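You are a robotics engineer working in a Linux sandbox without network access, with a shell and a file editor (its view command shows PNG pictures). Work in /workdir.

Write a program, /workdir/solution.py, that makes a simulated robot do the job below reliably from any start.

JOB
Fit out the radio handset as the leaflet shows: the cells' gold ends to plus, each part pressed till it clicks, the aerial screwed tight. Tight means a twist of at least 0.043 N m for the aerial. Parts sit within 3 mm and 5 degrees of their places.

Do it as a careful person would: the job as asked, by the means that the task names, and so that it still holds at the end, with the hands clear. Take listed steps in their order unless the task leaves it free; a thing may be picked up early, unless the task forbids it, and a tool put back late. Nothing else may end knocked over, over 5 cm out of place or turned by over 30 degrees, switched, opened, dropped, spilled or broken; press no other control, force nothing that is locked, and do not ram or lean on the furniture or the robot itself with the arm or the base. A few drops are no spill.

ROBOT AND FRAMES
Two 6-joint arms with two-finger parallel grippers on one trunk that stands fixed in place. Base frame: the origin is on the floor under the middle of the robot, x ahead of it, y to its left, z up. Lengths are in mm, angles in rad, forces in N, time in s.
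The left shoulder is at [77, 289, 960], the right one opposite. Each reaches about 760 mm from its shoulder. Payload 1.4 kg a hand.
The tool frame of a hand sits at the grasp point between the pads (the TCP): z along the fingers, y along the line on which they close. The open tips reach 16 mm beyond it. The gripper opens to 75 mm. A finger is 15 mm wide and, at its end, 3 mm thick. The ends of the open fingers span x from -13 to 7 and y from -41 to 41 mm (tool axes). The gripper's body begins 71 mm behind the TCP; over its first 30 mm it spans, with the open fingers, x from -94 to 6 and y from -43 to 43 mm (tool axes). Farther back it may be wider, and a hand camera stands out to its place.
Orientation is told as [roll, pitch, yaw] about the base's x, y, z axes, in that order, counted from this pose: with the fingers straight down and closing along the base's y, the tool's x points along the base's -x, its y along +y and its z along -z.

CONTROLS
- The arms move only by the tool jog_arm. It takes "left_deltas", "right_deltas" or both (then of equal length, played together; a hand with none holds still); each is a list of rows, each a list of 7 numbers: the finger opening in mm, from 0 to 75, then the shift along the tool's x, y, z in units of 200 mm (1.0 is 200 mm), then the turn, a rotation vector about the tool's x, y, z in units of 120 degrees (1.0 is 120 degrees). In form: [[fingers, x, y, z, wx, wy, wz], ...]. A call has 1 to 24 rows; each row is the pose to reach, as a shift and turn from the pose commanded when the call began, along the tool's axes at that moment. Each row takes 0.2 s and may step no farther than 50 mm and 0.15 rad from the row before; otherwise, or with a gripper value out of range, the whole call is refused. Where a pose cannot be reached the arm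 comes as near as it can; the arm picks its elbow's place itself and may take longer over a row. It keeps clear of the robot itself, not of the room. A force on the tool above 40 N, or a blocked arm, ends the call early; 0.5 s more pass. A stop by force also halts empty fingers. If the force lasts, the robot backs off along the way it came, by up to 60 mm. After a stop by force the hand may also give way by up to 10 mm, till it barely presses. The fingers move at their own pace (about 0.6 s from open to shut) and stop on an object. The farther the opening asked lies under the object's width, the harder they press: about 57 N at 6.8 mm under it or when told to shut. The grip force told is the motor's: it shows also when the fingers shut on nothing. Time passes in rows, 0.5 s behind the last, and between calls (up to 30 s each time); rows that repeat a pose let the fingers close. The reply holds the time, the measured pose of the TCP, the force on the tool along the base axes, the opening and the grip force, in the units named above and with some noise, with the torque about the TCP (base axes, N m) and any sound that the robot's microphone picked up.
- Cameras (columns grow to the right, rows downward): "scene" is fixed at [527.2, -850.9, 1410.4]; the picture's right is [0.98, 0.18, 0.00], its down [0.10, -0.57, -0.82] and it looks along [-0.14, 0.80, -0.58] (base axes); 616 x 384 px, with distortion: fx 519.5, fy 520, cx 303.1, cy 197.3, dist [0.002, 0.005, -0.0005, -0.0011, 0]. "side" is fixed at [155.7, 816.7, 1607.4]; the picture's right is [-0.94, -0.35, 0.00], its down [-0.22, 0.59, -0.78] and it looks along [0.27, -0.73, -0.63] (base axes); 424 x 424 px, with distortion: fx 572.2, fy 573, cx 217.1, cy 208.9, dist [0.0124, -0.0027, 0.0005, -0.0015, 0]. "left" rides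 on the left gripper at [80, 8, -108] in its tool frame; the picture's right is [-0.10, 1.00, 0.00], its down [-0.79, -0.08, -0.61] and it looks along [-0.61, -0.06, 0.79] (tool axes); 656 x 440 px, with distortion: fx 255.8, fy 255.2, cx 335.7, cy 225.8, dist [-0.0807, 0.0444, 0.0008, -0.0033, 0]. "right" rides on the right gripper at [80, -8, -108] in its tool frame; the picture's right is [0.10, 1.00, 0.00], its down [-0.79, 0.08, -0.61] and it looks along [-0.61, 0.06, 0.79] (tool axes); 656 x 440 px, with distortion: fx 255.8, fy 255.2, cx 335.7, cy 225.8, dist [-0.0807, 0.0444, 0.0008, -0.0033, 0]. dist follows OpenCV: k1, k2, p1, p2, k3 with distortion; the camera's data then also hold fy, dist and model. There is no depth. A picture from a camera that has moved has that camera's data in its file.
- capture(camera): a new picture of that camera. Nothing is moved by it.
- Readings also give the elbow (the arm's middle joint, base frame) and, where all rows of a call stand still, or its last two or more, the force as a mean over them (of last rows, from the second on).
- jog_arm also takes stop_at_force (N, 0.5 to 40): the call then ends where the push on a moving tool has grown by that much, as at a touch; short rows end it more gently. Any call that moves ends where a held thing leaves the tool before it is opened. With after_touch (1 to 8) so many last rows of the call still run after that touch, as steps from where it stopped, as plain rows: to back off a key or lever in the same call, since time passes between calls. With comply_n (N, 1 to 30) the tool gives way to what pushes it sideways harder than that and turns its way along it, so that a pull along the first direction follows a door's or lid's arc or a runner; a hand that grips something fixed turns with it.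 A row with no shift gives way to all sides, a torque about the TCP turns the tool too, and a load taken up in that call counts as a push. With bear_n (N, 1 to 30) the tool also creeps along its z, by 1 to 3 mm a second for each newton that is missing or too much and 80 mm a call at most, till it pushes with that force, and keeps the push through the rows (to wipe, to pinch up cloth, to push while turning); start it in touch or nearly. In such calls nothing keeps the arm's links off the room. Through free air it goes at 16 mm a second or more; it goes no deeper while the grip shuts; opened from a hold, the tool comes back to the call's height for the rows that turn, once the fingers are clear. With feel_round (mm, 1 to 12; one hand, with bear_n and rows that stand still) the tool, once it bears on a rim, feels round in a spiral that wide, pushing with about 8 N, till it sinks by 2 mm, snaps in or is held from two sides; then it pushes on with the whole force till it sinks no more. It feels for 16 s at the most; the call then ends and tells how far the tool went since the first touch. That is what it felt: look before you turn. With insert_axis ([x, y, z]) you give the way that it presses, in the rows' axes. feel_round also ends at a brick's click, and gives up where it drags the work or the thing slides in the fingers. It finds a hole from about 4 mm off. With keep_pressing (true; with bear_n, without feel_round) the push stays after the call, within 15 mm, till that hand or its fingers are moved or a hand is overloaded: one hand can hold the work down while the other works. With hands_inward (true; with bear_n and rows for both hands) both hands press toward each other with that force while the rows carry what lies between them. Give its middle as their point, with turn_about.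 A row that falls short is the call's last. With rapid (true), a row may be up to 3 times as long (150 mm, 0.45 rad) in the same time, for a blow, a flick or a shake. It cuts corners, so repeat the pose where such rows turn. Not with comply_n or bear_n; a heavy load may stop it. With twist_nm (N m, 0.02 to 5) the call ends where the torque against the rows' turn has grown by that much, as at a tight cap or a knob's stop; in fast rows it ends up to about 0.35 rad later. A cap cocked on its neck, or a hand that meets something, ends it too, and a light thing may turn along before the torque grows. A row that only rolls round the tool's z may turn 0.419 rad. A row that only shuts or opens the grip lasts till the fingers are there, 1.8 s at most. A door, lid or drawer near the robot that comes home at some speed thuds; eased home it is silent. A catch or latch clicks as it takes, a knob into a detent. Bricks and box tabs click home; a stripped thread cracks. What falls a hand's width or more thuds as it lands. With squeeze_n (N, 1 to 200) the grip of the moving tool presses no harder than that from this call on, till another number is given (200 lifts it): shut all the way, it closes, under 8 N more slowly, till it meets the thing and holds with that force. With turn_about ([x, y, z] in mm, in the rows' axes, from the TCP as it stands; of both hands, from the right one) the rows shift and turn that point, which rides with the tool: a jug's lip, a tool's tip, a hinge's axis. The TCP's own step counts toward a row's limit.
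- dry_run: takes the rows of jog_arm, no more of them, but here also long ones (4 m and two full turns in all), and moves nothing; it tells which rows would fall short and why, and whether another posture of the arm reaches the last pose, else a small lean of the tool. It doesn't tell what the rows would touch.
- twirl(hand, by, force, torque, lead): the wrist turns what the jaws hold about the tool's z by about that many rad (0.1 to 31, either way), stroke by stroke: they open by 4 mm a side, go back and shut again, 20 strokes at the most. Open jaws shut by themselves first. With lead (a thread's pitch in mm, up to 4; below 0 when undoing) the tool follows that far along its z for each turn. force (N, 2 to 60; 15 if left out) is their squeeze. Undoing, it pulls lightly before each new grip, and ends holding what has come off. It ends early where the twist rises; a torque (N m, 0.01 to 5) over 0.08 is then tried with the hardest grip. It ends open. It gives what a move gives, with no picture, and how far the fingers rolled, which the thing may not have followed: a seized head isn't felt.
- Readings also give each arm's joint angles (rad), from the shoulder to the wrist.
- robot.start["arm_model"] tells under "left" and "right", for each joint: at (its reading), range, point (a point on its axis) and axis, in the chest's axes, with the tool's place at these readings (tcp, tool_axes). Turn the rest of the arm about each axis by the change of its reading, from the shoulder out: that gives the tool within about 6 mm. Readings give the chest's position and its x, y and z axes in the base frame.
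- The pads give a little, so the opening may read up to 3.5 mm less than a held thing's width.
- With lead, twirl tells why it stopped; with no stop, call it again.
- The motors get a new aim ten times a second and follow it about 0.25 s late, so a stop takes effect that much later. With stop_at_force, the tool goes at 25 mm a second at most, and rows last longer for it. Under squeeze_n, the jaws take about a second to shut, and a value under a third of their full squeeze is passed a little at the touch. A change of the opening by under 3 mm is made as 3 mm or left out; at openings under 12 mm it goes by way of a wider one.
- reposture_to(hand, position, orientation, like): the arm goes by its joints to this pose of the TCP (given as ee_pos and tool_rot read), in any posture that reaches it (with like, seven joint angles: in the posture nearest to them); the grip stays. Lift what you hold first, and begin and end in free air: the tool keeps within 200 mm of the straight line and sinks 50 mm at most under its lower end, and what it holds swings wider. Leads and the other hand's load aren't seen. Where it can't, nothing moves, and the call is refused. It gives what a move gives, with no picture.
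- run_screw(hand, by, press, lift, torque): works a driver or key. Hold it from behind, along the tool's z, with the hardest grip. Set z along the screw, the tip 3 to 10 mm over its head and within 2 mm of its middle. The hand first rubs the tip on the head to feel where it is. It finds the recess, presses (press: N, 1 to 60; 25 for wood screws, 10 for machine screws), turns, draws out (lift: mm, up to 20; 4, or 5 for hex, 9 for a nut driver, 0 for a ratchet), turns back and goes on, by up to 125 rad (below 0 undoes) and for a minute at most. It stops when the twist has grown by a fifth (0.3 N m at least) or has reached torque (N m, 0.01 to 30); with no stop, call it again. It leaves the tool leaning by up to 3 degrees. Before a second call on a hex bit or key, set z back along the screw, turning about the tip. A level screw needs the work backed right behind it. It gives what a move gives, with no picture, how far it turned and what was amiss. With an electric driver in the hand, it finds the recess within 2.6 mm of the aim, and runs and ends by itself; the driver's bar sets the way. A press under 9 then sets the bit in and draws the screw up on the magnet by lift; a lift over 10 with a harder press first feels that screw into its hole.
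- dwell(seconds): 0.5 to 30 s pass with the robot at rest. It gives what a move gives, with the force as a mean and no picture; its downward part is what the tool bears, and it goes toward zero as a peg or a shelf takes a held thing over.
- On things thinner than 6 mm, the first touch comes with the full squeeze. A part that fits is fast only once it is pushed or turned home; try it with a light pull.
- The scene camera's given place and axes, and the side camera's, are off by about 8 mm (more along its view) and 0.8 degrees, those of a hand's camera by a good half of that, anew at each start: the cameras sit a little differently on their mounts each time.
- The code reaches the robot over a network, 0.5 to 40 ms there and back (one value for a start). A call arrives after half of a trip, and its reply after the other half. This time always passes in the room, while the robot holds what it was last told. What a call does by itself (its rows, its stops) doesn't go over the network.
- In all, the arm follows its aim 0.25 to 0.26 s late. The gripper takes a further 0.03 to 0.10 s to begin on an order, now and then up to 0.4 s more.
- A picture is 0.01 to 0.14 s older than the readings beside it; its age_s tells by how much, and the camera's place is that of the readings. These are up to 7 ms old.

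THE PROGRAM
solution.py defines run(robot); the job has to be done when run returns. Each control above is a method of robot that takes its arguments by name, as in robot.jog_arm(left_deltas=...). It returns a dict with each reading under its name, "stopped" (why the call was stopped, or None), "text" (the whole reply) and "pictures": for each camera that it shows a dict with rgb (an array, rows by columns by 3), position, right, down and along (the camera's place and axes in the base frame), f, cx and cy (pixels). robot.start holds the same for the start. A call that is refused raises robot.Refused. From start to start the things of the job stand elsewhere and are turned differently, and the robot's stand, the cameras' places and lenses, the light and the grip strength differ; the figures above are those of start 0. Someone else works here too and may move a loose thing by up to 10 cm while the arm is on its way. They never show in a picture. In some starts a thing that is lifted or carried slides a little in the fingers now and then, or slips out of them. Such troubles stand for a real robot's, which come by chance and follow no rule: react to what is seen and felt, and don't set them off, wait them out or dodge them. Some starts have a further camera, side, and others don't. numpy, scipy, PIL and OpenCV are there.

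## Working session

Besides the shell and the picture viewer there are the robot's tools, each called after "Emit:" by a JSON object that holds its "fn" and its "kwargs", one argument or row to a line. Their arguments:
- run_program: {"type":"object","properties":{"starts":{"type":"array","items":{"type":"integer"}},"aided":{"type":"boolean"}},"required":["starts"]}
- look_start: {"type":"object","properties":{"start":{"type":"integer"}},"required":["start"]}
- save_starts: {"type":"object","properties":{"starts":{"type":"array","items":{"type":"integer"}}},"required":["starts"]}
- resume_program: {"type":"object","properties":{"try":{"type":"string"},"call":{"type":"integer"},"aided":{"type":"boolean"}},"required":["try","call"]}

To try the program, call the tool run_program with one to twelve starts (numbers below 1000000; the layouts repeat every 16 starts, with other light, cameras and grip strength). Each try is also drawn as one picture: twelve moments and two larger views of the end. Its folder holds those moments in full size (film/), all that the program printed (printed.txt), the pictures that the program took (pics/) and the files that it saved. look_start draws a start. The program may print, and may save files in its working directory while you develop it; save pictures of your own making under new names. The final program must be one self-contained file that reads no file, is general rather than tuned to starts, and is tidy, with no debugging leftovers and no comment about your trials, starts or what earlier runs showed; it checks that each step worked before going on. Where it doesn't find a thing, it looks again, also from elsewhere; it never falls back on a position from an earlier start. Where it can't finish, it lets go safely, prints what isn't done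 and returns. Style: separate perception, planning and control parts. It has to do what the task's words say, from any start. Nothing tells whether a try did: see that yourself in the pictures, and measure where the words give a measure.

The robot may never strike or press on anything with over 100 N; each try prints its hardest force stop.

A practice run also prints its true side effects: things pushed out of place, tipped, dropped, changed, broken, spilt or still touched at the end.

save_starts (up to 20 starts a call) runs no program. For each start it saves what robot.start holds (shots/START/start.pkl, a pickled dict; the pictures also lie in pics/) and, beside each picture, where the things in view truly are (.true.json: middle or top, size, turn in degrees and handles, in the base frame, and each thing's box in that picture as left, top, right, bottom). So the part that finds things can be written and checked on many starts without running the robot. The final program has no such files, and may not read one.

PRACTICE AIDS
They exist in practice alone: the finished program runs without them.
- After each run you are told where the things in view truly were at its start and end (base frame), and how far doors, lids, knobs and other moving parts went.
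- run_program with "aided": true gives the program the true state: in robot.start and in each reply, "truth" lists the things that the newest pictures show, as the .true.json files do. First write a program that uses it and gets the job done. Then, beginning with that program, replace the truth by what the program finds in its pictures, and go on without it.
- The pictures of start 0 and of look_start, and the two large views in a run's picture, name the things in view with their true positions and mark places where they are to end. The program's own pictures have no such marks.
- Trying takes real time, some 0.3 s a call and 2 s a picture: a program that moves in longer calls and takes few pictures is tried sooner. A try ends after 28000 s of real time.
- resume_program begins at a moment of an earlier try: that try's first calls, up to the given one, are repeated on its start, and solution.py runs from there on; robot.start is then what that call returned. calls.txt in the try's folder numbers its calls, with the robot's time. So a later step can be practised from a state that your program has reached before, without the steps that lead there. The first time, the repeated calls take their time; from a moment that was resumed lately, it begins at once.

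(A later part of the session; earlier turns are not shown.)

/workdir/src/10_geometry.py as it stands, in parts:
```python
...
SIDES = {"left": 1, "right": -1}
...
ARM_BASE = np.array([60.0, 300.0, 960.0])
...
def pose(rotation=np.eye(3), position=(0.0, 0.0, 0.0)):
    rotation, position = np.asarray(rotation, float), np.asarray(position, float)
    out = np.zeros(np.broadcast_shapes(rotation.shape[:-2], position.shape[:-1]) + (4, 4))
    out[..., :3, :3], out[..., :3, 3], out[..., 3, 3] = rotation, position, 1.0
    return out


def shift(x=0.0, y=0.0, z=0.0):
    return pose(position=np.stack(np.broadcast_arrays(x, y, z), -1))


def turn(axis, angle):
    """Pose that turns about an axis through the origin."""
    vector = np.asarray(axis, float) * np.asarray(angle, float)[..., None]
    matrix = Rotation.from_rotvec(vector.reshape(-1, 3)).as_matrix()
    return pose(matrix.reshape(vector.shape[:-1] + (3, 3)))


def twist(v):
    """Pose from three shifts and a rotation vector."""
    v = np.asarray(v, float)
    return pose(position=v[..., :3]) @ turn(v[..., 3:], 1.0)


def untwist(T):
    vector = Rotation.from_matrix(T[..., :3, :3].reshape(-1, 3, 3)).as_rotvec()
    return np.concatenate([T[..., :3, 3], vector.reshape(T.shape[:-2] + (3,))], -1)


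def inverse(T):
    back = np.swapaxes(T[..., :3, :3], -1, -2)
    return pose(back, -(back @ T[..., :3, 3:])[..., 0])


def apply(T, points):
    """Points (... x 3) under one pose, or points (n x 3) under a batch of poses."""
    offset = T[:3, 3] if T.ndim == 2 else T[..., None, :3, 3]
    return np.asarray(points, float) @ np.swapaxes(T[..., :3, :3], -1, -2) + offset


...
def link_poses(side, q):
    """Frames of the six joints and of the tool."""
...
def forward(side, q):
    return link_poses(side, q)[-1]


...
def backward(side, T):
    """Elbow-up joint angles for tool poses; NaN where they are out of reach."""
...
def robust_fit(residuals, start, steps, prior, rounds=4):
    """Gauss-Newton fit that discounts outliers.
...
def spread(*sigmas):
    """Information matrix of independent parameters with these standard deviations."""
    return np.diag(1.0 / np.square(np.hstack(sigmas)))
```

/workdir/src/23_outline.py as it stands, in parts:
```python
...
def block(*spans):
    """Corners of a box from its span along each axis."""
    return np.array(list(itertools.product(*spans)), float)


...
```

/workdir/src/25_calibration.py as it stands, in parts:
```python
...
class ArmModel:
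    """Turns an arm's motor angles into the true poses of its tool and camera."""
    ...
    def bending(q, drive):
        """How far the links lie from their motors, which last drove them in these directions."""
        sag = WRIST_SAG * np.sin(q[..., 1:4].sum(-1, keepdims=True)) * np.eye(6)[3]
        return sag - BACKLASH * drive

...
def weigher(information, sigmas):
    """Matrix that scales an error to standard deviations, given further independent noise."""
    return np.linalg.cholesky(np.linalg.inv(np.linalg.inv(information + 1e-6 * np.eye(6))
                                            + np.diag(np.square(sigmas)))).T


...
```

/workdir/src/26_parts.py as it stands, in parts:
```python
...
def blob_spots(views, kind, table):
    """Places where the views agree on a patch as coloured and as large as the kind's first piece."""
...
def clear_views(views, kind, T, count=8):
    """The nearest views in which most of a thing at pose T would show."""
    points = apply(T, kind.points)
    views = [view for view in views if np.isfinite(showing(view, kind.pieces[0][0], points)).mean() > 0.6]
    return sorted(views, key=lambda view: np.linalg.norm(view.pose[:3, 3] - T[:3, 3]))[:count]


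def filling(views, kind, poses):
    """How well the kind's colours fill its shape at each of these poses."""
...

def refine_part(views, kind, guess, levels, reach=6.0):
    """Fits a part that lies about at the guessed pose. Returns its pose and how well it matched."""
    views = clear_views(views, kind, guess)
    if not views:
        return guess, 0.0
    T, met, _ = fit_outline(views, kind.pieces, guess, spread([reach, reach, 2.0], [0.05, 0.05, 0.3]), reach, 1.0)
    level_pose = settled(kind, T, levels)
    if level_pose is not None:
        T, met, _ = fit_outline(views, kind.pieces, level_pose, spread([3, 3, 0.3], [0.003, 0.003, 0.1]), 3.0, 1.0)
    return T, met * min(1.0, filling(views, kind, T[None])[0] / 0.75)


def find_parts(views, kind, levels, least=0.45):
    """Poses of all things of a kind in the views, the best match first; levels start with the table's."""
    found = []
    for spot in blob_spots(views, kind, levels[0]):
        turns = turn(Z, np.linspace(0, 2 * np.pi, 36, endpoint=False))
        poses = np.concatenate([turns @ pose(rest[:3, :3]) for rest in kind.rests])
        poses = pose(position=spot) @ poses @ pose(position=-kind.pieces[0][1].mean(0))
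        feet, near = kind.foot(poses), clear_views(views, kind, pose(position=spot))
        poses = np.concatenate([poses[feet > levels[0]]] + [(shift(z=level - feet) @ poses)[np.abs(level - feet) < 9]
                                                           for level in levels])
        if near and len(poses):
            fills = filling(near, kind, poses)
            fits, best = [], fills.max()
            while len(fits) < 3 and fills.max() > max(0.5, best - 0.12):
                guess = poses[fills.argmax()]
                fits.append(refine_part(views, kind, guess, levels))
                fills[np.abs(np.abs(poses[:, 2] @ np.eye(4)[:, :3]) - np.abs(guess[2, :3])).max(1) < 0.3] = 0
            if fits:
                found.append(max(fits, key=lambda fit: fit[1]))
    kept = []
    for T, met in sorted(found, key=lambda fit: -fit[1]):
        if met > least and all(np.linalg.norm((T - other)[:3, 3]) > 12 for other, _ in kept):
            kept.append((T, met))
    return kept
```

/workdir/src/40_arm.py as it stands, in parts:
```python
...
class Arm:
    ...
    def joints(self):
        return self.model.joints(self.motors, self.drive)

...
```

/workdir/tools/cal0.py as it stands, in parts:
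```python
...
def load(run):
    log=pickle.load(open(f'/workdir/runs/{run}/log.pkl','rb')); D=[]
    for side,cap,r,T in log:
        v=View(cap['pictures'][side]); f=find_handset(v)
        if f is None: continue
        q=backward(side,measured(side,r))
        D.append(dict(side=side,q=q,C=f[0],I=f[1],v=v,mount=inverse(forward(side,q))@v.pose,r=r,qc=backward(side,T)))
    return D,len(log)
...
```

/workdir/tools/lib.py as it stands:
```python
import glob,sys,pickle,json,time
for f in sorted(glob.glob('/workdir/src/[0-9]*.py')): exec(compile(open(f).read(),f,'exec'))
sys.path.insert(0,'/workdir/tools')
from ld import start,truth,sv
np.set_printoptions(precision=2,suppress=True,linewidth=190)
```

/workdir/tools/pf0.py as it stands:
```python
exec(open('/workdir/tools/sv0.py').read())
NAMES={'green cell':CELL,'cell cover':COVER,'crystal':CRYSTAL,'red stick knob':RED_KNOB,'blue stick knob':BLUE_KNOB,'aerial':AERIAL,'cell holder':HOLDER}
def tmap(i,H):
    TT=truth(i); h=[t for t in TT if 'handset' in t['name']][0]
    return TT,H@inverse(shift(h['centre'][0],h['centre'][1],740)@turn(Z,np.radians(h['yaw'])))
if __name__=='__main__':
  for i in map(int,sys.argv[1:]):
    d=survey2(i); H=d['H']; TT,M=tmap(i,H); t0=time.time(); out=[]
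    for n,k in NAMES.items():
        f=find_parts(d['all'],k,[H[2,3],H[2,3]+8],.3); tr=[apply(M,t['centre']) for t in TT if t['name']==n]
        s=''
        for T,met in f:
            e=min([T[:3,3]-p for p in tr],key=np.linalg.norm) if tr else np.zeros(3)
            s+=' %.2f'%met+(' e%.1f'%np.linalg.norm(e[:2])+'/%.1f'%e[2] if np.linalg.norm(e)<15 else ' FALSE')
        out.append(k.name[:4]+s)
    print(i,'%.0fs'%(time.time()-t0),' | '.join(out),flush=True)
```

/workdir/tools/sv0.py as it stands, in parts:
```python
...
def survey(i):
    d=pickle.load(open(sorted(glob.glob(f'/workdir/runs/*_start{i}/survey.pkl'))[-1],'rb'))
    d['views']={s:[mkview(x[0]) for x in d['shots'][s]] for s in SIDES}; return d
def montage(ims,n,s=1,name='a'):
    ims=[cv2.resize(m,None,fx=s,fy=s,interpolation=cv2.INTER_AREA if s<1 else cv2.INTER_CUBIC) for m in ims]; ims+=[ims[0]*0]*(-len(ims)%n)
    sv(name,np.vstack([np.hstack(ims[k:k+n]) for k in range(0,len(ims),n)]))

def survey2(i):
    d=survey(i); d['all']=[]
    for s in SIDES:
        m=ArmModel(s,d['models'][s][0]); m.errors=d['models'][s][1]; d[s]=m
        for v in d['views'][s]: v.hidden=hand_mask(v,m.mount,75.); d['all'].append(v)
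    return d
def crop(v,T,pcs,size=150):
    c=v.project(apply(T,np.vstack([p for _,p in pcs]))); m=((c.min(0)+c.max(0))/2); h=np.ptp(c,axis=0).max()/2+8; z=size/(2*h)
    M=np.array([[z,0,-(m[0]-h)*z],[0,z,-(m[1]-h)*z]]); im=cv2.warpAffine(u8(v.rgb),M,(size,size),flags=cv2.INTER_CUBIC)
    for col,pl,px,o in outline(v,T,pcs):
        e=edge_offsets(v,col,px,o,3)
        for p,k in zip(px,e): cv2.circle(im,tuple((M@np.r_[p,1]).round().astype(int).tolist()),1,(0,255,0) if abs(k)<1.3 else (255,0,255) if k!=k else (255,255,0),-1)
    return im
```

```bash
cd /workdir && python3 - <<'E'
s=open('src/26_parts.py').read()
a=s.index('def find_parts'); b=s.index('    kept = []')
s=s[:a]+'''def guesses(views, kind, spot, rest, levels):
    """The likeliest poses of a thing that rests in a given way with its first piece near a spot."""
    upright = kind.axis is not None and abs(rest[2, :3] @ kind.axis) > 0.9
    turns = turn(Z, np.linspace(0, 2 * np.pi, 1 if upright else 36, endpoint=False))
    middle = kind.pieces[0][1].mean(0)
    poses = pose(position=spot) @ turns @ pose(rest[:3, :3]) @ pose(position=-middle)
    foot = kind.foot(poses[0])
    lifts = [level - foot for level in levels if abs(level - foot) < 12] or [0.0] * int(foot > levels[0])
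    if not lifts:
        return []
    nudges = pose(position=block((-3, 0, 3), (-3, 0, 3), lifts))
    poses = nudges[:, None] @ poses
    fills = filling(views, kind, poses.reshape(-1, 4, 4)).reshape(poses.shape[:2])
    best = fills.max(0).argmax()
    chosen = [best, (best + 9) % 36] if kind.axis is None else [best]
    return [poses[fills[:, k].argmax(), k] for k in chosen if fills[:, k].max() > max(0.45, fills.max() - 0.15)]


def find_parts(views, kind, levels, least=0.45):
    """Poses of all things of a kind in the views, the best match first; levels start with the table's."""
    found = []
    for spot in blob_spots(views, kind, levels[0]):
        near = clear_views(views, kind, pose(position=spot))
        for index, rest in enumerate(kind.rests if near else ()):
            fits = [refine_part(views, kind, guess, levels) for guess in guesses(near, kind, spot, rest, levels)]
            found += [(T, met - 0.04 * (index > 0)) for T, met in fits]
'''+s[b:]
s=s.replace("np.linalg.norm((T - other)[:3, 3]) > 12","np.linalg.norm((T - other)[:3, 3]) > 13")
open('src/26_parts.py','w').write(s)
E
(python3 tools/pf0.py 0 1 2 3 4 5 6 7 > tmp/o1 2>&1 &  python3 tools/pf0.py 8 9 10 11 12 13 14 15 > tmp/o2 2>&1; wait); cat tmp/o1 tmp/o2
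```

```text
0 9s cell 0.73 e0.7/-0.2 0.60 e1.6/-0.1 | cove 0.89 e0.5/-1.5 | crys 0.96 e0.5/-0.2 | red  1.00 e0.8/0.0 | blue 0.99 e2.0/-0.2 | aeri 0.88 e1.4/-0.2 | hold 0.45 e0.0/0.0
1 10s cell 0.89 e1.7/-0.8 0.78 e0.9/-0.7 | cove 0.62 e2.7/6.7 0.40 FALSE | crys 0.98 e0.5/-0.2 | red  1.00 e0.5/-0.3 | blue 1.00 e0.5/-0.0 | aeri 0.93 e1.2/-0.5 | hold 0.77 e0.0/0.0
2 8s cell 0.88 e2.5/-0.5 0.76 e1.8/-0.3 | cove 0.99 e0.9/-1.3 0.37 FALSE 0.32 FALSE | crys 0.95 e1.5/-0.2 | red  1.00 e2.3/-0.1 | blue 1.00 e1.3/0.2 | aeri 0.59 e0.5/-0.3 | hold 0.85 e0.6/-6.2
3 10s cell 0.89 e2.3/-4.0 0.71 e1.2/-0.5 | cove 1.00 e1.6/-1.5 | crys 0.96 e0.8/-0.0 | red  1.00 e1.6/-0.2 | blue 1.00 e1.0/-0.1 | aeri 0.90 e0.2/-0.2 | hold 0.93 e0.1/-5.7
4 10s cell 0.88 e1.0/-0.7 0.86 e0.7/-0.2 | cove 0.99 e1.3/-0.5 0.36 FALSE 0.34 FALSE | crys 0.92 e0.8/-0.4 | red  1.00 e0.6/0.0 | blue 1.00 e1.3/0.0 | aeri 0.93 e1.0/-0.1 | hold 0.85 e2.2/-6.7
5 9s cell 0.85 e0.9/-0.5 0.83 e1.9/-0.4 | cove 0.92 e1.8/-0.6 | crys 0.96 e2.1/-0.1 | red  1.00 e1.9/-0.0 0.31 FALSE | blue 0.98 e1.7/-0.2 | aeri 0.94 e1.1/0.2 | hold 0.82 e1.2/-6.2 0.41 FALSE
6 9s cell 0.73 e0.6/-0.7 0.61 e1.6/-0.4 | cove 0.91 e1.0/-1.3 0.31 FALSE | crys 0.96 e1.9/-0.0 | red  1.00 e0.5/0.1 | blue 0.98 e1.3/-0.4 | aeri 0.94 e0.8/-0.3 | hold 0.91 e0.4/-5.6
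7 10s cell 0.81 e1.6/-0.7 0.56 e2.6/-0.5 0.33 e10.4/7.1 | cove 0.70 e0.8/-1.3 | crys 0.95 e2.4/-0.7 | red  0.97 e1.9/-0.0 | blue 0.97 e1.4/0.0 | aeri 0.96 e2.1/-0.1 0.52 FALSE | hold 0.93 e0.0/0.0
8 11s cell 0.88 e1.6/-0.5 0.77 e1.1/-0.7 | cove 0.61 e0.9/-0.9 | crys 0.97 e0.8/-0.5 | red  0.93 e1.8/-0.2 | blue 0.92 e0.6/-0.3 | aeri 0.92 e1.1/-0.3 | hold 0.74 e2.6/-8.1
9 8s cell 0.89 e3.1/-0.2 0.83 e1.4/-0.2 | cove 0.98 e2.6/-1.2 0.32 FALSE | crys 0.79 e1.9/0.9 | red  0.83 e2.0/0.1 | blue 0.88 e0.9/0.3 | aeri 0.64 e1.7/0.3 | hold 0.90 e0.0/0.0
10 10s cell 0.79 e1.6/-0.5 0.68 e1.5/-0.5 | cove 0.85 e3.0/-1.0 0.41 FALSE | crys 0.97 e0.9/-0.2 | red  1.00 e1.7/-0.1 | blue 0.98 e2.6/-0.2 | aeri 0.95 e0.8/-0.2 | hold 0.89 e1.6/-6.1
11 10s cell 0.89 e2.3/-0.5 0.78 e4.6/-5.2 | cove 0.98 e1.8/-2.0 | crys 0.97 e1.4/-0.4 | red  1.00 e1.8/-0.1 | blue 0.98 e1.6/0.3 | aeri 0.76 e2.7/-0.4 | hold 0.92 e1.7/-6.3
12 6s cell 0.90 e2.1/-4.8 0.74 e0.4/-0.8 | cove 0.94 e1.2/-2.2 | crys 0.93 e1.2/-4.1 | red  1.00 e1.5/-0.1 | blue 1.00 e1.2/-0.6 | aeri 0.86 e0.2/-0.2 | hold 0.78 e0.4/-5.7
13 9s cell 0.93 e1.0/-0.2 0.81 e2.1/-0.4 | cove 0.77 e0.6/-1.2 | crys 0.96 e0.5/-0.0 | red  1.00 e0.6/-0.3 | blue 0.99 e0.3/0.2 | aeri 0.95 e0.7/-0.4 | hold 0.94 e0.0/0.0
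14 10s cell 0.83 e1.9/-0.2 0.72 e1.2/-0.5 | cove 0.82 e0.6/-1.2 0.31 FALSE 0.31 FALSE | crys 0.92 e0.8/-0.0 | red  0.99 e2.1/-0.1 | blue 0.97 e0.5/0.4 | aeri 0.94 e0.4/-0.7 | hold 0.87 e0.9/-6.0
15 10s cell 0.90 e0.7/-4.0 0.77 e1.4/-0.6 | cove 0.98 e2.3/-1.8 | crys 0.95 e1.7/-0.4 | red  1.00 e1.0/0.0 | blue 1.00 e0.7/0.1 | aeri 0.88 e0.6/-0.2 | hold 0.88 e0.0/0.0 0.42 e0.0/0.0
```

```bash
cd /workdir && cat > tools/v1.py <<'E'
exec(open('/workdir/tools/pf0.py').read().split("if __name__")[0])
ims=[]
for i,k,n in ((1,COVER,[0]),(8,COVER,[0]),(7,COVER,[0]),(7,AERIAL,[1]),(2,AERIAL,[0]),(9,AERIAL,[0]),(7,CELL,[1]),(0,HOLDER,[0])):
  d=survey2(i); H=d['H']; f=find_parts(d['all'],k,[H[2,3],H[2,3]+8],.3)
  for j in n:
    T=f[j][0]; r=[crop(v,T,k.pieces) for v in clear_views(d['all'],k,T)]; ims+=r+[r[0]*0]*(8-len(r))
montage(ims,8)
E
python3 tools/v1.py
```

```text
(no output)
```

View /workdir/tmp/a.png

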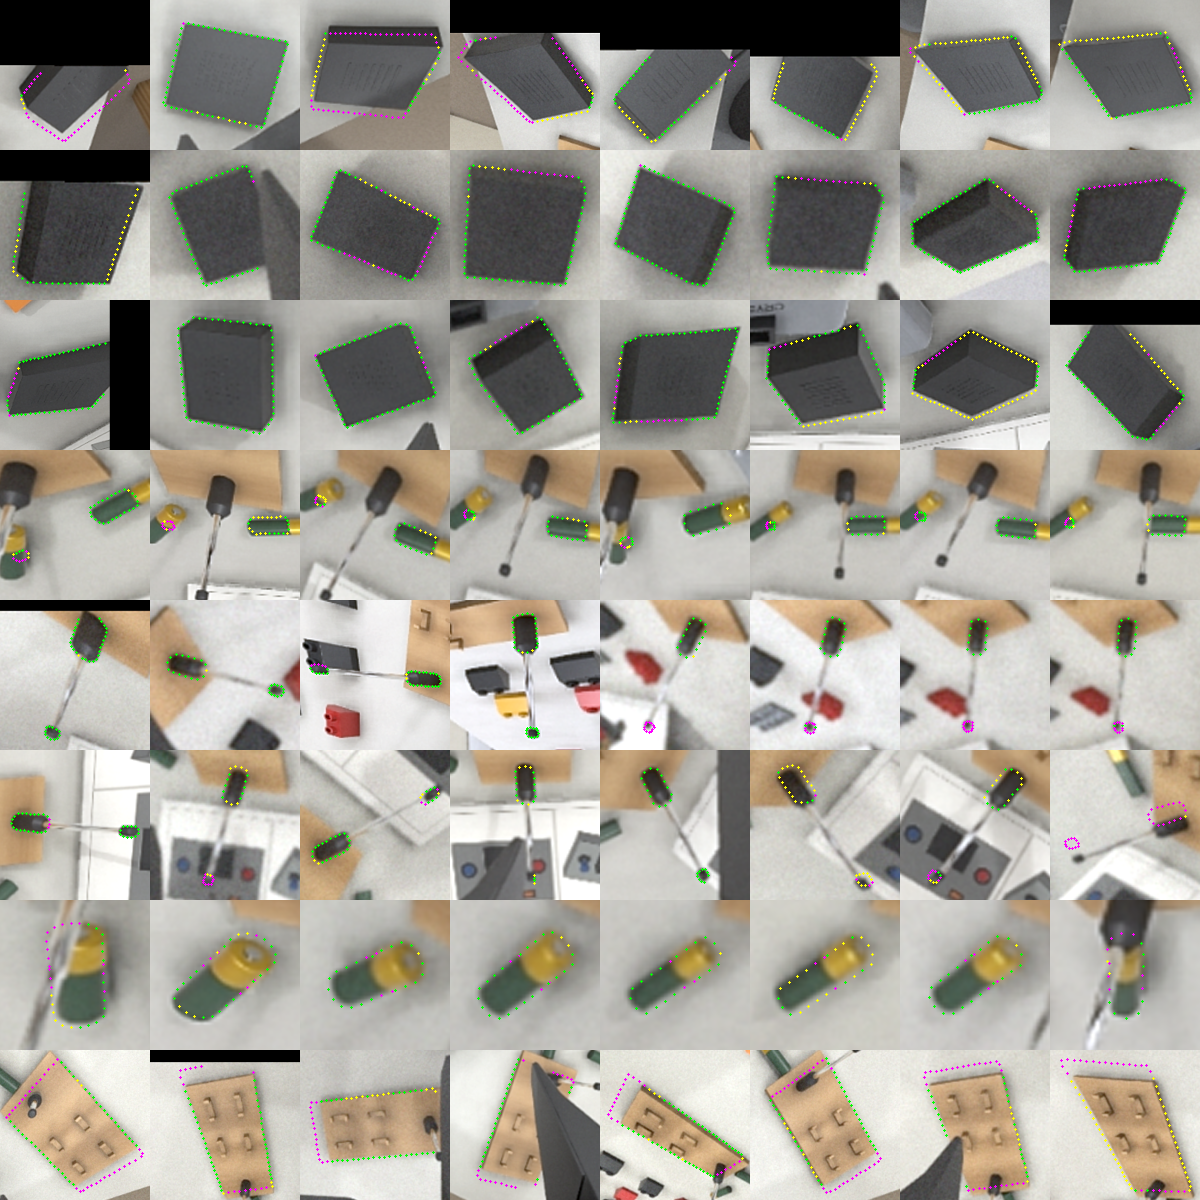

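```bash
cd /workdir && python3 - <<'E'
s=open('src/26_parts.py').read()
a=s.index('def guesses'); b=s.index('def find_parts')
s=s[:a]+'''def guesses(views, kind, spot, rest, table):
    """The likeliest poses of a thing that rests in a given way with its first piece near a spot."""
    upright = kind.axis is not None and abs(rest[2, :3] @ kind.axis) > 0.9
    turns = turn(Z, np.linspace(0, 2 * np.pi, 1 if upright else 36, endpoint=False))
    turned = pose(position=spot) @ turns @ pose(rest[:3, :3]) @ pose(position=-kind.pieces[0][1].mean(0))
    height = kind.foot(turned[0]) - table
    for lift in [-height] * int(abs(height) < 12) + [0.0] * int(height > 3):
        poses = pose(position=block((-3, 0, 3), (-3, 0, 3), (lift,)))[:, None] @ turned
        fills = filling(views, kind, poses.reshape(-1, 4, 4)).reshape(poses.shape[:2])
        best = fills.max(0).argmax()
        for k in [best, (best + 9) % 36] if kind.axis is None else [best]:
            if fills[:, k].max() > max(0.45, fills.max() - 0.15):
                yield poses[fills[:, k].argmax(), k]


'''+s[b:]
s=s.replace("guesses(near, kind, spot, rest, levels)]","guesses(near, kind, spot, rest, levels[0])]")
s=s.replace("def refine_part(views, kind, guess, levels, reach=6.0):","def refine_part(views, kind, guess, levels):")
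s=s.replace("    views = clear_views(views, kind, guess)\n","    views, reach = clear_views(views, kind, guess), max(6.0, 0.25 * kind.half[:2].max())\n")
open('src/26_parts.py','w').write(s)
E
(python3 tools/pf0.py 0 1 2 3 4 5 6 7 > tmp/o1 2>&1 &  python3 tools/pf0.py 8 9 10 11 12 13 14 15 > tmp/o2 2>&1; wait); cat tmp/o1 tmp/o2
cat > tools/cal3.py <<'E'
exec(open('/workdir/tools/sv0.py').read())
for i in map(int,sys.argv[1:]):
    d=survey2(i); H=d['H']
    for s in SIDES:
        m=d[s]; out=[]
        for q,dr,cam,info in d['seen'][s]:
            C=forward(s,m.joints(q,dr))@m.mount; Hs=C@inverse(cam); e=apply(Hs,(0,0,30))-apply(H,(0,0,30)); out.append(e)
        print(i,s,m.errors[:6]*1000); print(np.array(out).T.round(1))
E
python3 tools/cal3.py 9 15 7
```

```text
0 9s cell 0.73 e0.7/-0.2 0.60 e1.6/-0.1 | cove 0.89 e0.5/-1.5 0.31 FALSE | crys 0.96 e0.5/-0.2 | red  1.00 e0.8/0.0 | blue 0.99 e2.0/-0.2 | aeri 0.89 e1.4/-0.1 | hold 0.91 e0.0/0.0
1 11s cell 0.89 e1.7/-0.8 0.77 e0.7/-1.8 | cove 0.62 e2.7/6.7 0.41 FALSE | crys 0.98 e0.5/-0.2 | red  1.00 e0.5/-0.3 0.49 FALSE | blue 1.00 e0.5/-0.0 | aeri 0.94 e1.2/-0.5 | hold 0.78 e0.0/0.0
2 8s cell 0.88 e2.5/-0.5 0.76 e1.8/-0.3 | cove 0.99 e0.9/-1.3 0.40 FALSE 0.32 FALSE 0.30 FALSE | crys 0.95 e1.5/-0.2 | red  1.00 e2.3/-0.1 | blue 1.00 e1.3/0.2 | aeri 0.57 e0.6/-0.3 | hold 0.85 e0.6/-6.2
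3 11s cell 0.89 e2.3/-4.1 0.71 e1.2/-0.5 | cove 1.00 e1.6/-1.5 0.37 FALSE | crys 0.96 e0.8/-0.0 | red  1.00 e1.6/-0.2 | blue 1.00 e1.0/-0.1 | aeri 0.90 e0.2/-0.2 | hold 0.93 e0.0/-5.7
4 11s cell 0.88 e1.0/-0.7 0.86 e0.7/-0.2 | cove 0.99 e1.3/-0.5 0.37 FALSE 0.33 FALSE 0.33 FALSE | crys 0.92 e0.8/-0.4 | red  1.00 e0.6/0.0 | blue 1.00 e1.3/0.0 | aeri 0.93 e1.0/-0.1 | hold 0.86 e2.2/-6.6
5 9s cell 0.85 e0.9/-0.5 0.82 e1.9/-0.4 | cove 0.92 e1.6/-0.6 0.34 FALSE | crys 0.96 e2.1/-0.1 | red  1.00 e1.9/-0.0 0.31 FALSE | blue 0.98 e1.7/-0.2 | aeri 0.94 e1.2/0.2 | hold 0.82 e1.1/-6.2 0.41 FALSE
6 10s cell 0.74 e0.6/-0.7 0.62 e1.6/-0.4 | cove 0.91 e1.0/-1.3 0.37 FALSE 0.30 FALSE | crys 0.96 e1.9/-0.0 | red  1.00 e0.5/0.1 | blue 0.98 e1.3/-0.4 | aeri 0.93 e0.9/-0.3 | hold 0.91 e0.4/-5.7
7 10s cell 0.81 e1.6/-0.7 0.56 e2.6/-0.5 | cove 0.70 e0.8/-1.3 | crys 0.95 e2.4/-0.7 | red  0.97 e1.9/-0.0 | blue 0.97 e1.4/0.0 | aeri 0.97 e2.1/-0.2 0.53 FALSE | hold 0.94 e0.0/0.0
8 12s cell 0.88 e1.6/-0.5 0.77 e1.2/-0.7 | cove 0.61 e0.9/-0.9 | crys 0.97 e0.8/-0.5 | red  0.93 e1.8/-0.2 | blue 0.92 e0.6/-0.3 | aeri 0.92 e1.0/-0.2 | hold 0.76 e2.6/-8.2
9 8s cell 0.89 e3.1/-0.2 0.82 e1.2/-0.1 | cove 0.98 e2.6/-1.2 | crys 0.79 e1.9/0.9 | red  0.83 e2.0/0.1 | blue 0.88 e0.9/0.3 | aeri 0.63 e1.8/0.3 | hold 0.90 e0.0/0.0
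10 11s cell 0.79 e1.6/-0.5 0.67 e1.5/-0.5 | cove 0.85 e3.0/-1.0 0.46 FALSE | crys 0.97 e0.9/-0.2 | red  1.00 e1.7/-0.1 | blue 0.98 e2.6/-0.2 | aeri 0.95 e0.8/-0.2 | hold 0.89 e1.6/-6.1
11 12s cell 0.89 e2.3/-0.5 0.78 e4.6/-5.1 | cove 0.98 e1.8/-2.0 0.32 FALSE | crys 0.97 e1.4/-0.4 | red  1.00 e1.8/-0.1 | blue 0.98 e1.6/0.3 | aeri 0.76 e2.7/-0.4 | hold 0.91 e1.7/-6.3
12 7s cell 0.92 e2.1/-4.9 0.74 e0.4/-0.8 | cove 0.94 e1.2/-2.2 0.31 FALSE | crys 0.93 e1.2/-4.1 | red  1.00 e1.5/-0.1 | blue 1.00 e1.2/-0.6 | aeri 0.86 e0.4/-0.3 | hold 0.78 e0.5/-5.7
13 10s cell 0.93 e1.0/-0.2 0.81 e2.1/-0.4 | cove 0.77 e0.6/-1.2 0.34 FALSE | crys 0.96 e0.5/-0.0 | red  1.00 e0.6/-0.3 | blue 0.99 e0.3/0.2 | aeri 0.95 e0.7/-0.4 | hold 0.94 e0.0/0.0
14 11s cell 0.83 e1.9/-0.2 0.72 e1.2/-0.5 | cove 0.81 e0.6/-1.4 0.36 FALSE | crys 0.92 e0.8/-0.0 | red  0.99 e2.1/-0.1 | blue 0.97 e0.5/0.4 | aeri 0.93 e0.4/-0.7 | hold 0.88 e1.3/-6.0
15 11s cell 0.90 e0.7/-4.0 0.77 e1.4/-0.6 | cove 0.98 e2.3/-1.8 0.36 e9.3/5.9 | crys 0.95 e1.7/-0.4 | red  1.00 e1.0/0.0 | blue 1.00 e0.7/0.1 | aeri 0.87 e0.6/-0.2 | hold 0.88 e0.0/0.0 0.42 e0.0/0.0
9 left [-67.8   15.69  -3.73  92.   -33.68 -22.85]
[[-1.  -1.  -1.5 -0.2  0.2 -1.5  0.9  7.7  0.5 -0.1 11.1]
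 [ 0.5 -1.7 -2.2 -0.6  0.2 -0.9 -0.4  1.3 -3.   0.7  3.9]
 [-2.7 -1.3  1.5  0.1  0.1 -0.7  3.3 -0.   2.3  0.3 -0.8]]
9 right [ 47.85   6.77 -15.15 -34.96  12.76   5.1 ]
[[-1.6 -1.2  0.2 -0.2 -0.3  0.3 -0.  -1.   0.4  0.5  0.4]
 [-2.1  0.4  1.1 -0.5  1.2  1.5 -0.6 -0.3 -0.2 -0.2  0. ]
 [-0.8  0.1  0.   0.4  0.7  0.5 -0.2 -0.6  0.3 -0.4 -0.2]]
15 left [ 7.09 -5.8   7.54 -8.45  2.46 21.9 ]
[[ 0.1 -0.2 -0.8  1.   0.1 -1.2  0.8]
 [-0.1 -0.1  1.1  0.6 -1.  -1.4 -0.3]
 [-0.   0.  -0.5  1.2 -1.2 -0.2  0.3]]
15 right [-28.38  -0.08  10.57  25.91 -22.81  28.21]
[[-1.9 -2.9 -0.2 -0.1 -0.2  0.1 -0.3 -0.8 -1.4 -0.2 -0.4]
 [-1.8  0.5  0.6 -1.5  1.1  1.   1.5 -2.2 -2.   0.3 -0.3]
 [-4.8 -2.2  0.8  0.1  2.5  1.1 -0.6 -1.   1.6  1.3 -1.3]]
7 left [-24.01   5.39   1.38  20.73 -10.54  48.4 ]
[[ 1.1  0.7 -0.7 -0.1 -0.3 -0.1 -0.2 -0.7  0.  -0.5  0.9 -0. ]
 [ 0.6  0.   0.1 -0.5 -0.4  0.7 -0.5 -0.1 -0.3 -0.2  0.   0.2]
 [-1.7 -0.7 -0.4  0.4  0.7 -0.1  0.3  0.5 -0.4 -0.4  1.5  0.1]]
7 right [ 37.09   8.84 -14.11 -22.1   48.11 -90.2 ]
[[ 0.7  1.3 -0.1  0.3  0.2  0.1 -0.3  0.1 -0.2 -0.9  0.2]
 [-1.7 -0.8  0.3  0.1 -0.1 -0.1  0.6  0.   0.6 -0.2  0.3]
 [-1.5 -1.7  0.3  0.1 -0.3 -0.5 -0.7  0.3  0.1  1.1 -0.2]]
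```

```bash
cd /workdir && ls runs/014_start9/pics | head -5; cat > tools/cal4.py <<'E'
exec(open('/workdir/tools/sv0.py').read())
for i,run in ((9,'014'),(15,'014'),(7,'013'),(2,'012')):
    d=survey2(i)
    for s in SIDES:
        fs=sorted(glob.glob(f'/workdir/runs/{run}_start{i}/pics/*_{s}.json'))[-14:]; out=[]
        for f,(v,q,dr) in zip(fs,d['shots'][s]):
            j=json.load(open(f)); C=forward(s,q)@d[s].told_mount; out.append(np.linalg.norm(np.array(j['position'])-C[:3,3]))
        print(i,s,np.array(out))
print(j)
E
python3 tools/cal4.py; sed -n 1,200p runs/014_start9/calls.txt | cut -c1-150 | sed -n 28,50p
```

```text
000_left.json
000_left.png
000_right.json
000_right.png
000_scene.json
9 left [0.3  0.35 0.32 0.42 0.37 0.43 0.28 0.37 0.51 0.26 0.23 0.37 0.22 0.38]
9 right [0.78 0.35 0.31 0.64 0.63 0.44 0.44 0.64 0.45 0.61 0.64 0.36 0.41 0.16]
15 left [0.2  0.46 0.37 0.34 0.27 0.45 0.35 0.36 0.42 0.28 0.36 0.07 0.34 0.42]
15 right [0.62 0.58 0.23 0.36 0.14 0.56 0.53 0.49 0.13 0.53 0.44 0.71 0.65 0.54]
7 left [0.41 0.54 0.51 0.28 0.45 0.65 0.34 0.34 0.29 0.63 0.45 0.32 0.46 0.59]
7 right [0.24 0.61 0.21 0.06 0.3  0.3  0.41 0.56 0.41 0.18 0.26 0.39 0.34 0.05]
2 left [0.47 0.38 0.47 0.25 0.35 0.55 0.8  0.51 0.49 0.16 0.26 0.15 0.42 0.17]
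2 right [0.18 0.03 0.41 0.48 0.34 0.47 0.12 0.4  0.3  0.46 0.63 0.27 0.41 0.34]
{'position': [423.2, -102.9, 1088.3], 'right': [0.9567, -0.0336, 0.2892], 'down': [-0.1065, -0.9648, 0.2404], 'along': [0.271, -0.2608, -0.9266], 'f': 255.8, 'cx': 335.7, 'cy': 225.8, 'fy': 255.2, 'dist': [-0.0807, 0.0444, 0.0008, -0.0033, 0], 'model': 'radial', 'age_s': 0.089}
28 41.6 s jog_arm
29 41.6 s capture
30 45.6 s jog_arm
31 49.0 s jog_arm
32 54.4 s jog_arm
33 56.1 s jog_arm
34 56.1 s capture
35 60.0 s jog_arm
36 60.0 s capture
37 65.2 s jog_arm
38 65.3 s capture
39 68.1 s jog_arm
40 68.1 s capture
41 72.5 s jog_arm
42 72.6 s capture
43 78.0 s jog_arm
44 78.8 s jog_arm
45 78.8 s capture
46 82.8 s jog_arm
47 82.9 s capture
48 86.1 s jog_arm
49 86.1 s capture
50 91.7 s jog_arm
```

```bash
cd /workdir && cat > tools/cal5.py <<'E'
exec(open('/workdir/tools/sv0.py').read())
for i,s in ((9,'left'),(15,'right')):
    d=survey2(i); H=d['H']; m=d[s]
    for q,dr,cam,info in d['seen'][s]:
        qq=backward(s,H@cam@inverse(m.mount)); C=forward(s,m.joints(q,dr))@m.mount
        print(q,dr.round(0),'dq',((qq-m.joints(q,dr))*1000).round(0),'tw',untwist(inverse(C)@H@cam)*[1,1,1,1e3,1e3,1e3],np.sqrt(np.trace(np.linalg.inv(info)[3:,3:])).round(3))
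E
python3 tools/cal5.py
```

```text
[ 0.37 -0.03  1.81  0.8   1.78  0.31] [ 1.  1.  1. -1.  1.  1.] dq [ -0. -10.   7.  -6.  -0.  -3.] tw [ 0.57 -0.22 -0.94 -9.06 -2.31 -0.54] 0.007
[0.38 0.24 1.58 1.1  1.66 0.37] [ 1.  1. -1.  1. -1.  1.] dq [  5. -15.  14.  -5.   8.  12.] tw [-1.45 -1.95 -2.43 -8.3   8.96 -1.92] 0.009
[0.81 0.48 1.29 1.3  1.63 0.6 ] [ 1.  1. -1.  1.  1.  1.] dq [ -4. -17.  36. -28.   2.   2.] tw [ 1.68 -3.7   2.13 -8.19  1.38 -6.07] 0.011
[0.7  0.51 1.19 1.18 1.72 0.49] [-1.  1. -1. -1.  1. -1.] dq [  9. -11.  20. -13.  12.  12.] tw [-2.57 -2.92 -0.87 -8.29  8.55  2.26] 0.01
[0.66 0.26 1.53 0.84 1.81 0.4 ] [-1. -1.  1. -1.  1. -1.] dq [ 5. -8. 13. -9.  5.  4.] tw [-1.09 -1.78 -0.95 -5.17  2.23  0.54] 0.008
[ 0.45  0.34  1.67  0.82  1.32 -1.88] [ 1.  1.  1. -1. -1. -1.] dq [-3. -1.  1. -2. -0. -2.] tw [-0.25 -0.26 -1.33  1.91  2.12  1.82] 0.008
[ 1.1   0.65  1.28  0.95  2.09 -1.44] [ 1.  1. -1.  1.  1.  1.] dq [ 2. 10. -3.  2.  2. -0.] tw [ 1.01  0.33  3.36  1.34 -8.6   0.85] 0.017
[ 0.45  0.81  0.9   1.19  0.97 -0.71] [-1.  1. -1.  1. -1.  1.] dq [  9. -24.  41. -14.   2.   6.] tw [-6.08 -0.74  0.7   5.28 -3.86 -3.2 ] 0.007
[ 0.86  0.73  1.06  1.2   1.5  -0.61] [ 1. -1.  1. -1.  1.  1.] dq [-4. -1.  8. -1. -1. -4.] tw [ 0.77 -2.36 -0.51  4.17 -3.3  -3.24] 0.008
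[ 0.51  0.21  1.88  0.17  1.59 -0.51] [-1. -1.  1. -1.  1.  1.] dq [ -6.   2.   4.  -8. -13.  -6.] tw [ 1.27 -2.41  0.7  -7.75 -5.61 -1.87] 0.006
[0.25 0.93 0.8  1.3  1.16 0.64] [-1.  1. -1.  1. -1.  1.] dq [ 14. -22.  34.  -1.   3.   6.] tw [-2.98 -5.94 -4.88 13.01  7.56  7.56] 0.009
[ 0.38 -0.02  1.8   0.8   1.78  0.31] [ 1.  1.  1. -1.  1.  1.] dq [ 13. -10.  -1.   2.  12.  11.] tw [  2.98   1.4   -2.53 -11.2   -3.6   -0.64] 0.007
[0.38 0.24 1.58 1.1  1.67 0.37] [ 1.  1. -1.  1. -1.  1.] dq [10. -5. -3.  3. 12. 15.] tw [ 3.1   0.36 -1.94 -8.27 -9.74 -0.33] 0.009
[0.69 0.51 1.2  1.18 1.71 0.48] [-1.  1. -1. -1.  1. -1.] dq [ 17.  15. -25.  19.  22.  18.] tw [  6.27  -0.03  -0.59  -0.56 -16.15 -11.41] 0.01
[0.66 0.26 1.53 0.85 1.8  0.4 ] [-1. -1.  1. -1.  1. -1.] dq [15.  4. -4.  2. 18.  8.] tw [  4.3   -0.62  -0.69  -5.01  -4.29 -10.2 ] 0.008
[ 1.06  0.51  1.48  0.93  2.09 -1.55] [ 1.  1. -1. -1.  1. -1.] dq [ 12.   4.  22. -21.  21.  13.] tw [ 1.64  4.5   4.97 18.67 -1.15 -0.53] 0.01
[ 0.75  0.57  1.33  0.96  1.59 -1.29] [-1.  1. -1.  1. -1.  1.] dq [13.  4. -0.  0. 22. 13.] tw [ 1.07  3.98  2.14 18.6  -0.73 -0.33] 0.008
[ 0.39  0.61  1.29  1.15  0.93 -0.92] [-1.  1. -1.  1. -1.  1.] dq [  9.   3. -21.  16.  16.  12.] tw [ 1.95  5.1   0.48 15.48 -7.24  0.31] 0.01
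[ 0.5   0.64  1.31  0.48  1.44 -0.49] [ 1.  1.  1. -1.  1.  1.] dq [  8.  12. -30.  21.  10.  -1.] tw [ 0.33  3.83  2.94  6.43  2.53 -6.28] 0.007
[0.87 0.44 1.52 0.59 2.21 0.25] [ 1. -1.  1.  1.  1.  1.] dq [  9.   8.   2. -13.  14.  -4.] tw [  3.53  -1.63   1.    -8.56  -0.59 -11.33] 0.006
[0.64 0.42 1.4  0.84 1.61 0.72] [-1. -1. -1.  1. -1.  1.] dq [ 8.  7. -9.  6. 13.  3.] tw [ 2.21 -1.55  0.31 -2.77 -5.17 -9.34] 0.008
[0.28 0.59 1.38 0.82 1.12 1.46] [-1.  1. -1. -0. -1.  1.] dq [  2.   2. -11.  10.   3.   3.] tw [ 1.68 -0.51 -1.37 -2.24 -2.61  0.13] 0.009
```

```bash
cd /workdir && cat > tools/cal6.py <<'E'
exec(open('/workdir/tools/sv0.py').read())
def grav(side,q):
    F=link_poses(side,q); sign=SIDES[side]; ax=[f[...,:3,:3]@a for f,a in zip(F,(-sign*Z,Y,Y,Y,sign*Z,-sign*X))]
    pts=[(F[1][...,:3,3]+F[2][...,:3,3])/2,(F[2][...,:3,3]+F[3][...,:3,3])/2,F[4][...,:3,3],(F[6]@shift(-30,0,-90))[...,:3,3]]; ms=[1.5,1.,.5,.8]; first=[0,0,1,2,3,3]
    return np.stack([sum(m*(np.cross(p-F[j][...,:3,3],-Z*9.81e-3)*ax[j]).sum(-1) for p,m in list(zip(pts,ms))[first[j]:]) for j in range(6)],-1)
def fit(d,extra,verbose=False):
    H=d['H']; data={}
    for s in SIDES:
        q,dr,cam,info=(np.array(c) for c in zip(*d['seen'][s])); data[s]=(q,dr,cam,np.array([weigher(i,[.3]*3+[.001]*3) for i in info]),grav(s,q))
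    sg={'gain':[.02]*6,'base':[3,3,3,.01,.01,1e-5],'lash':[.005]*6,'sag':[1e-6,.003,.003,.02,.02,.02],'none':[1e-9]*6,'tilt':[1e-9]*3+[.02,.02,1e-9],'focal':[1e-9]*6}
    n=12+6*len(extra); sig=[50,50,50,.2]+([.025,.012,.012,.05,.05,.06,4,4,4,.007,.007,.007]+sum((sg[e] for e in extra),[]))*2
    def res(xs):
        out=[]; Hs=H@pose(position=xs[:,:3])@turn(Z,xs[:,3])
        for k,s in enumerate(SIDES):
            q,dr,cam,W,g=data[s]; e=xs[:,4+n*k:4+n*(k+1)]; qq=q+ArmModel.bending(q,dr)+e[:,None,:6]; B=np.eye(4)[None]
            for j,name in enumerate(extra):
                p=e[:,12+6*j:18+6*j]
                if name=='gain': qq=qq+p[:,None]*(q-q.mean(0))
                if name=='lash': qq=qq+p[:,None]*dr
                if name=='sag': qq=qq+p[:,None]*(g-g.mean(0))
                if name in('base','tilt'): B=pose(position=H[:3,3])@twist(p)@pose(position=-H[:3,3])
            C=B[:,None]@forward(s,qq)@(d[s].told_mount@twist(e[:,6:12]))[:,None]
            out.append((W@untwist(inverse(Hs[:,None]@cam)@C)[...,None]).reshape(len(xs),-1))
        return np.hstack(out)
    x,_,e=robust_fit(res,np.zeros(len(sig)),np.array(sig)*1e-4,spread(sig),rounds=10)
    if verbose:
        for k in range(2): print('   ',(x[4+n*k:4+n*(k+1)]*np.r_[[1e3]*6,1,1,1,[1e3]*(n-9)]).round(1))
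    return np.sqrt(np.mean(np.minimum(e**2,16)))
if __name__=='__main__':
  R=[]
  for i in range(16):
    d=pickle.load(open(sorted(glob.glob(f'/workdir/runs/*_start{i}/survey.pkl'))[-1],'rb'))
    for s in SIDES: d[s]=ArmModel(s,d['models'][s][0])
    R.append([fit(d,e) for e in (['none'],['gain'],['base'],['tilt'],['lash'],['sag'],['gain','base','lash','sag'])]); print(i,np.array(R[-1]))
    if i in (9,15): fit(d,['lash'],True); fit(d,['gain'],True); fit(d,['sag'],True)
  print(np.mean(R,0))
E
python3 tools/cal6.py
```

```text
0 [1.03 0.79 0.73 0.83 0.82 0.85 0.49]
1 [0.89 0.81 0.65 0.68 0.76 0.82 0.52]
2 [0.93 0.8  0.77 0.78 0.86 0.85 0.57]
3 [1.21 1.07 0.75 0.75 1.14 1.07 0.48]
4 [1.26 1.07 1.02 1.06 1.15 1.14 0.74]
5 [1.04 0.88 0.73 0.86 0.8  0.94 0.5 ]
6 [0.96 0.75 0.8  0.83 0.83 0.75 0.55]
7 [1.21 1.13 0.7  0.71 1.16 1.13 0.53]
8 [1.19 0.98 0.78 0.88 1.   0.98 0.49]
9 [1.49 1.27 1.07 1.35 1.3  1.19 0.93]
    [-60.3  15.4  -2.9  92.8 -29.5 -15.    3.2  -2.9  -3.6  -6.3  -3.4  -4.   -1.   -2.3  -2.4   0.2   0.1  -0.9]
    [ 46.6  -2.1   4.1 -46.8  13.9   0.3  -2.9   1.9  -3.7  -2.9   2.5   3.3  -0.2  -1.   -3.2  -0.6  -0.7   0.7]
    [-60.6   5.8   7.3  90.9 -33.4 -15.8   2.6  -2.8  -3.5  -6.5  -0.9  -1.8  -2.    6.9  -5.1  -3.   -4.2   1.4]
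    [ 50.1  -8.   12.3 -49.   16.    4.6  -2.7   2.7  -4.4  -2.    2.6   3.4  -0.7   4.1  -6.7   2.6  -0.2   0.5]
    [-63.6  -2.    5.5  97.8 -35.  -15.9   2.   -2.   -3.5  -3.8  -0.1  -0.9   0.    2.5   2.2  -1.5  11.3   7. ]
    [ 51.5  -7.4  -0.5 -36.9  14.7   3.4  -2.5   3.5  -5.   -1.5   2.1   2.9   0.    1.5   1.7 -10.3  -6.4  -7.7]
10 [1.18 0.94 0.62 0.78 1.   0.95 0.43]
11 [1.28 1.14 0.89 0.96 1.15 1.15 0.53]
12 [1.19 0.91 0.66 0.82 1.   0.96 0.43]
13 [1.03 0.9  0.67 0.79 0.92 0.89 0.41]
14 [1.45 1.34 0.92 0.94 1.24 1.33 0.76]
15 [1.57 1.45 0.8  0.99 1.3  1.51 0.43]
    [  8.7   4.    9.1 -17.3   5.2  23.2   0.7   3.2   2.8   6.6  -4.7  -4.3  -0.4   0.1   2.3  -0.5  -1.9  -1.7]
    [-30.3  10.2   7.9  22.4 -21.   23.5  -4.7  -1.8   5.   -9.5   1.6   3.8  -0.1  -2.8  -2.6  -1.4  -1.6   0.5]
    [11.2 -1.9  1.3 -5.8  3.7 22.1  0.5  3.4  2.6  7.1 -4.2 -3.8  0.2  6.9  8.9 -4.3 -2.5 -1.1]
    [-33.4   0.1  10.1  27.7 -25.4  23.5  -4.   -0.5   4.   -8.1  -1.6   1.1   1.1  11.5  -6.4   1.8  -0.   -0.5]
    [  8.3  -7.8  12.4 -10.6   2.6  24.1   0.8   4.5   1.6   6.9  -3.5  -3.4   0.   -0.1   2.2  -1.7   2.1  -0.9]
    [-29.    1.2   6.3  30.2 -24.7  22.8  -3.9  -0.    4.   -6.9  -1.7   0.9   0.    2.5   0.4  -5.8  -1.   -0.4]
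[1.18 1.01 0.78 0.87 1.03 1.03 0.55]
```

```bash
cd /workdir && cat > tools/cal7.py <<'E'
exec(open('/workdir/tools/cal6.py').read().split("if __name__")[0].replace("B=pose(position=H[:3,3])@twist(p)@pose(position=-H[:3,3])","B=pose(position=ARM_BASE*(1,SIDES[s],1))@twist(p)@pose(position=-ARM_BASE*(1,SIDES[s],1))").replace("[3,3,3,.01,.01,1e-5]","[3,3,3,.02,.02,1e-5]"))
for i in range(16):
    d=pickle.load(open(sorted(glob.glob(f'/workdir/runs/*_start{i}/survey.pkl'))[-1],'rb'))
    for s in SIDES: d[s]=ArmModel(s,d['models'][s][0])
    print(i,fit(d,['base'],True).round(2),fit(d,['tilt']).round(2))
E
python3 tools/cal7.py
```

```text
    [  11.2    6.9   -4.5  -49.    18.4    8.1    4.1    2.9   -0.7   -5.4   -8.7   -8.8 -600.7 1748.5  516.     8.9   -4.3   -0. ]
    [  -14.      8.3     2.5   -34.1   -27.3    10.9     1.2    -0.4     2.4   -12.      4.5     3.1   604.5 -1749.4  -503.8    -7.8    -7.1    -0. ]
0 0.73 0.77
    [ -11.6    9.6   -3.1   34.9    7.4  -43.     0.3    4.5   -3.2   -1.7    2.8    2.8  378.5  363.9 -139.6    6.2   -4.4    0. ]
    [   4.2    3.2   -1.3   -3.   -31.2   23.7    1.1    2.     1.3    5.2    2.4    1.7 -372.8 -359.7  139.2  -14.1   -7.4    0. ]
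1 0.65 0.65
    [  -0.9   -0.3   10.1  -35.1   10.4   24.7   -2.3    0.5   -2.1   -2.3   -3.2   -1.8  409.4 -502.6 1331.7   13.2    1.4    0. ]
    [   16.1    16.2    -9.4   -29.2    38.5   -17.5     1.4    -1.1    -0.6    -1.8     4.9     2.9  -406.1   503.3 -1328.1    -5.     -5.      0. ]
2 0.77 0.78
    [   16.8    17.8    -2.9   -35.     10.3   -44.4    -4.2    -0.2    -1.7    -0.4     2.7     4.9  -731.8 -1230.5   396.4     3.9   -16.9    -0. ]
    [ -13.7   14.7    0.6    3.2    4.9   -9.3    0.    -4.    -0.2   -8.1    7.     5.4  733.7 1233.  -400.5   -9.7  -13.    -0. ]
3 0.74 0.77
    [   -1.1    13.6   -14.1    74.9    30.9   -37.7    -1.8     3.1    -0.4     3.7     0.      1.6   675.2 -2272.2  -215.6     5.4    -6.5     0. ]
    [  27.2   12.7   -0.2   29.9   40.6  -32.3    2.7   -2.2   -4.6   -2.8    2.4    0.1 -679.  2273.1  213.1   -0.2  -15.2    0. ]
4 1.01 1.06
    [ -14.1    4.5   -2.    11.3  -48.   -27.     1.1    5.1    0.7   -5.1    7.8    6.   417.7 2577.1  286.4   17.    -4.2    0. ]
    [    3.2    11.2   -10.6     7.2    -7.5    13.     -7.4     2.4     3.9     1.4     9.2    10.8  -406.8 -2575.1  -286.1    -8.1    -1.4     0. ]
5 0.71 0.79
    [  -23.1     8.1     4.6    43.2    10.7   -15.4    -2.9     2.3    -5.5     4.8    -4.7    -2.   1158.2   970.5 -1374.3    -3.7    -4.9     0. ]
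    [   25.4    20.8    -6.9   -31.9   -10.8   -32.3    -0.     -3.3    -1.7    -0.3    -0.6    -0.9 -1157.3  -962.4  1366.5    -1.5   -11.      0. ]
6 0.8 0.84
    [  -17.8    17.6    -0.8    18.4   -12.4    48.4    -4.3     1.7    -0.6    -6.     -8.4    -5.2  1096.5 -1128.3  -176.2     6.2   -20.7     0. ]
    [   28.5    19.3   -11.9   -24.2    45.3   -85.1     2.8     1.8    -6.8    -3.6     2.1    -1.1 -1104.8  1138.1   166.      2.6   -15.3     0. ]
7 0.68 0.7
    [  26.     4.4   -5.    -2.1   41.4   97.4    4.6   -0.5    4.7   -0.8    1.4   -2.8 -861.8 1307.   372.     3.1   -1.5   -0. ]
    [  -10.3    12.6     8.1    27.8     5.4   -11.9     1.5     2.8    -1.9     4.5     7.      4.5   861.6 -1320.8  -375.1    -4.8   -17.1    -0. ]
8 0.77 0.8
    [ -49.3   18.2   -0.4   84.2  -41.9   -7.3    3.4   -2.8   -4.2   -4.7   -1.    -2.4 2379.4 4665.9 -785.1   10.6   -5.5    0. ]
    [   50.3     9.3    -4.4   -45.6    10.9    11.     -2.7     0.4    -1.6    -1.3     1.8     2.9 -2371.4 -4651.9   793.9    -5.2    -8.      0. ]
9 1.07 1.33
    [  -11.4    -3.2     3.2    22.2    -1.7    33.4     1.      2.      1.9     1.8    -1.7    -2.3   450.5  1953.3 -1200.7    10.8     2.5     0. ]
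    [    6.9    20.      2.     -9.5   -25.8   -26.3     0.2     1.3     0.7    -7.4     0.6    -0.2  -444.3 -1961.2  1202.3    -5.7   -17.4     0. ]
10 0.58 0.66
    [   8.4    7.8    2.5   18.5  -36.6  -60.2   -3.3    6.6   -1.5    2.2    1.2    3.6 -713.5 -369.3  733.9   11.    -9.5   -0. ]
    [ -21.6    8.     5.8   74.    -4.3   11.7   -0.8   -1.5   -3.5   -8.4   -4.8   -3.1  717.6  367.2 -733.5  -14.    -6.2   -0. ]
11 0.88 0.88
    [  -24.5     4.6     8.1    71.7     0.     40.4     0.7     0.1     0.1    -1.6     4.6     2.5   877.5   609.3 -1002.8     9.3   -10.3     0. ]
    [  12.    10.1    0.3   17.6  -34.7  -42.3   -0.1    0.4   -9.3   -0.9    0.8    0.  -874.3 -607.4  996.8   -3.6  -12.2    0. ]
12 0.66 0.68
    [  -19.      4.7    -7.3    65.9     4.2    39.4     0.      0.6   -14.9    -7.5    -1.9    -2.3  1075.2   573.7 -1786.4     5.7    -3.9     0. ]
    [   25.8     8.     -3.2   -14.3     6.8   -32.6     2.3    -3.4     1.     -6.8     6.5     3.4 -1075.5  -573.4  1781.9    -6.9   -11.1     0. ]
13 0.67 0.71
    [  -21.8    15.8     6.7    77.5    40.1    -4.9     0.3     3.9    -2.9    -6.1     2.1     1.6  1238.6   919.5 -1398.4    -1.9   -13.4     0. ]
    [   30.2    20.5    -3.2    -2.8   -19.1    68.4    -1.2     4.5     1.2    -8.4     1.6     2.9 -1236.6  -907.3  1399.4    -7.9   -21.2     0. ]
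14 0.91 0.93
    [   9.6   -0.     6.4   -8.4   -1.7   27.6    0.9    4.5    1.6    6.7   -2.2   -2.6 -652.5 2085.9 1097.2    6.8   -6.9   -0. ]
    [  -17.9    15.4    -2.7    37.4   -33.9    39.8    -6.1     1.      5.7    -3.      0.6     4.    658.2 -2091.5 -1103.7   -14.8   -26.     -0. ]
15 0.79 0.86
```

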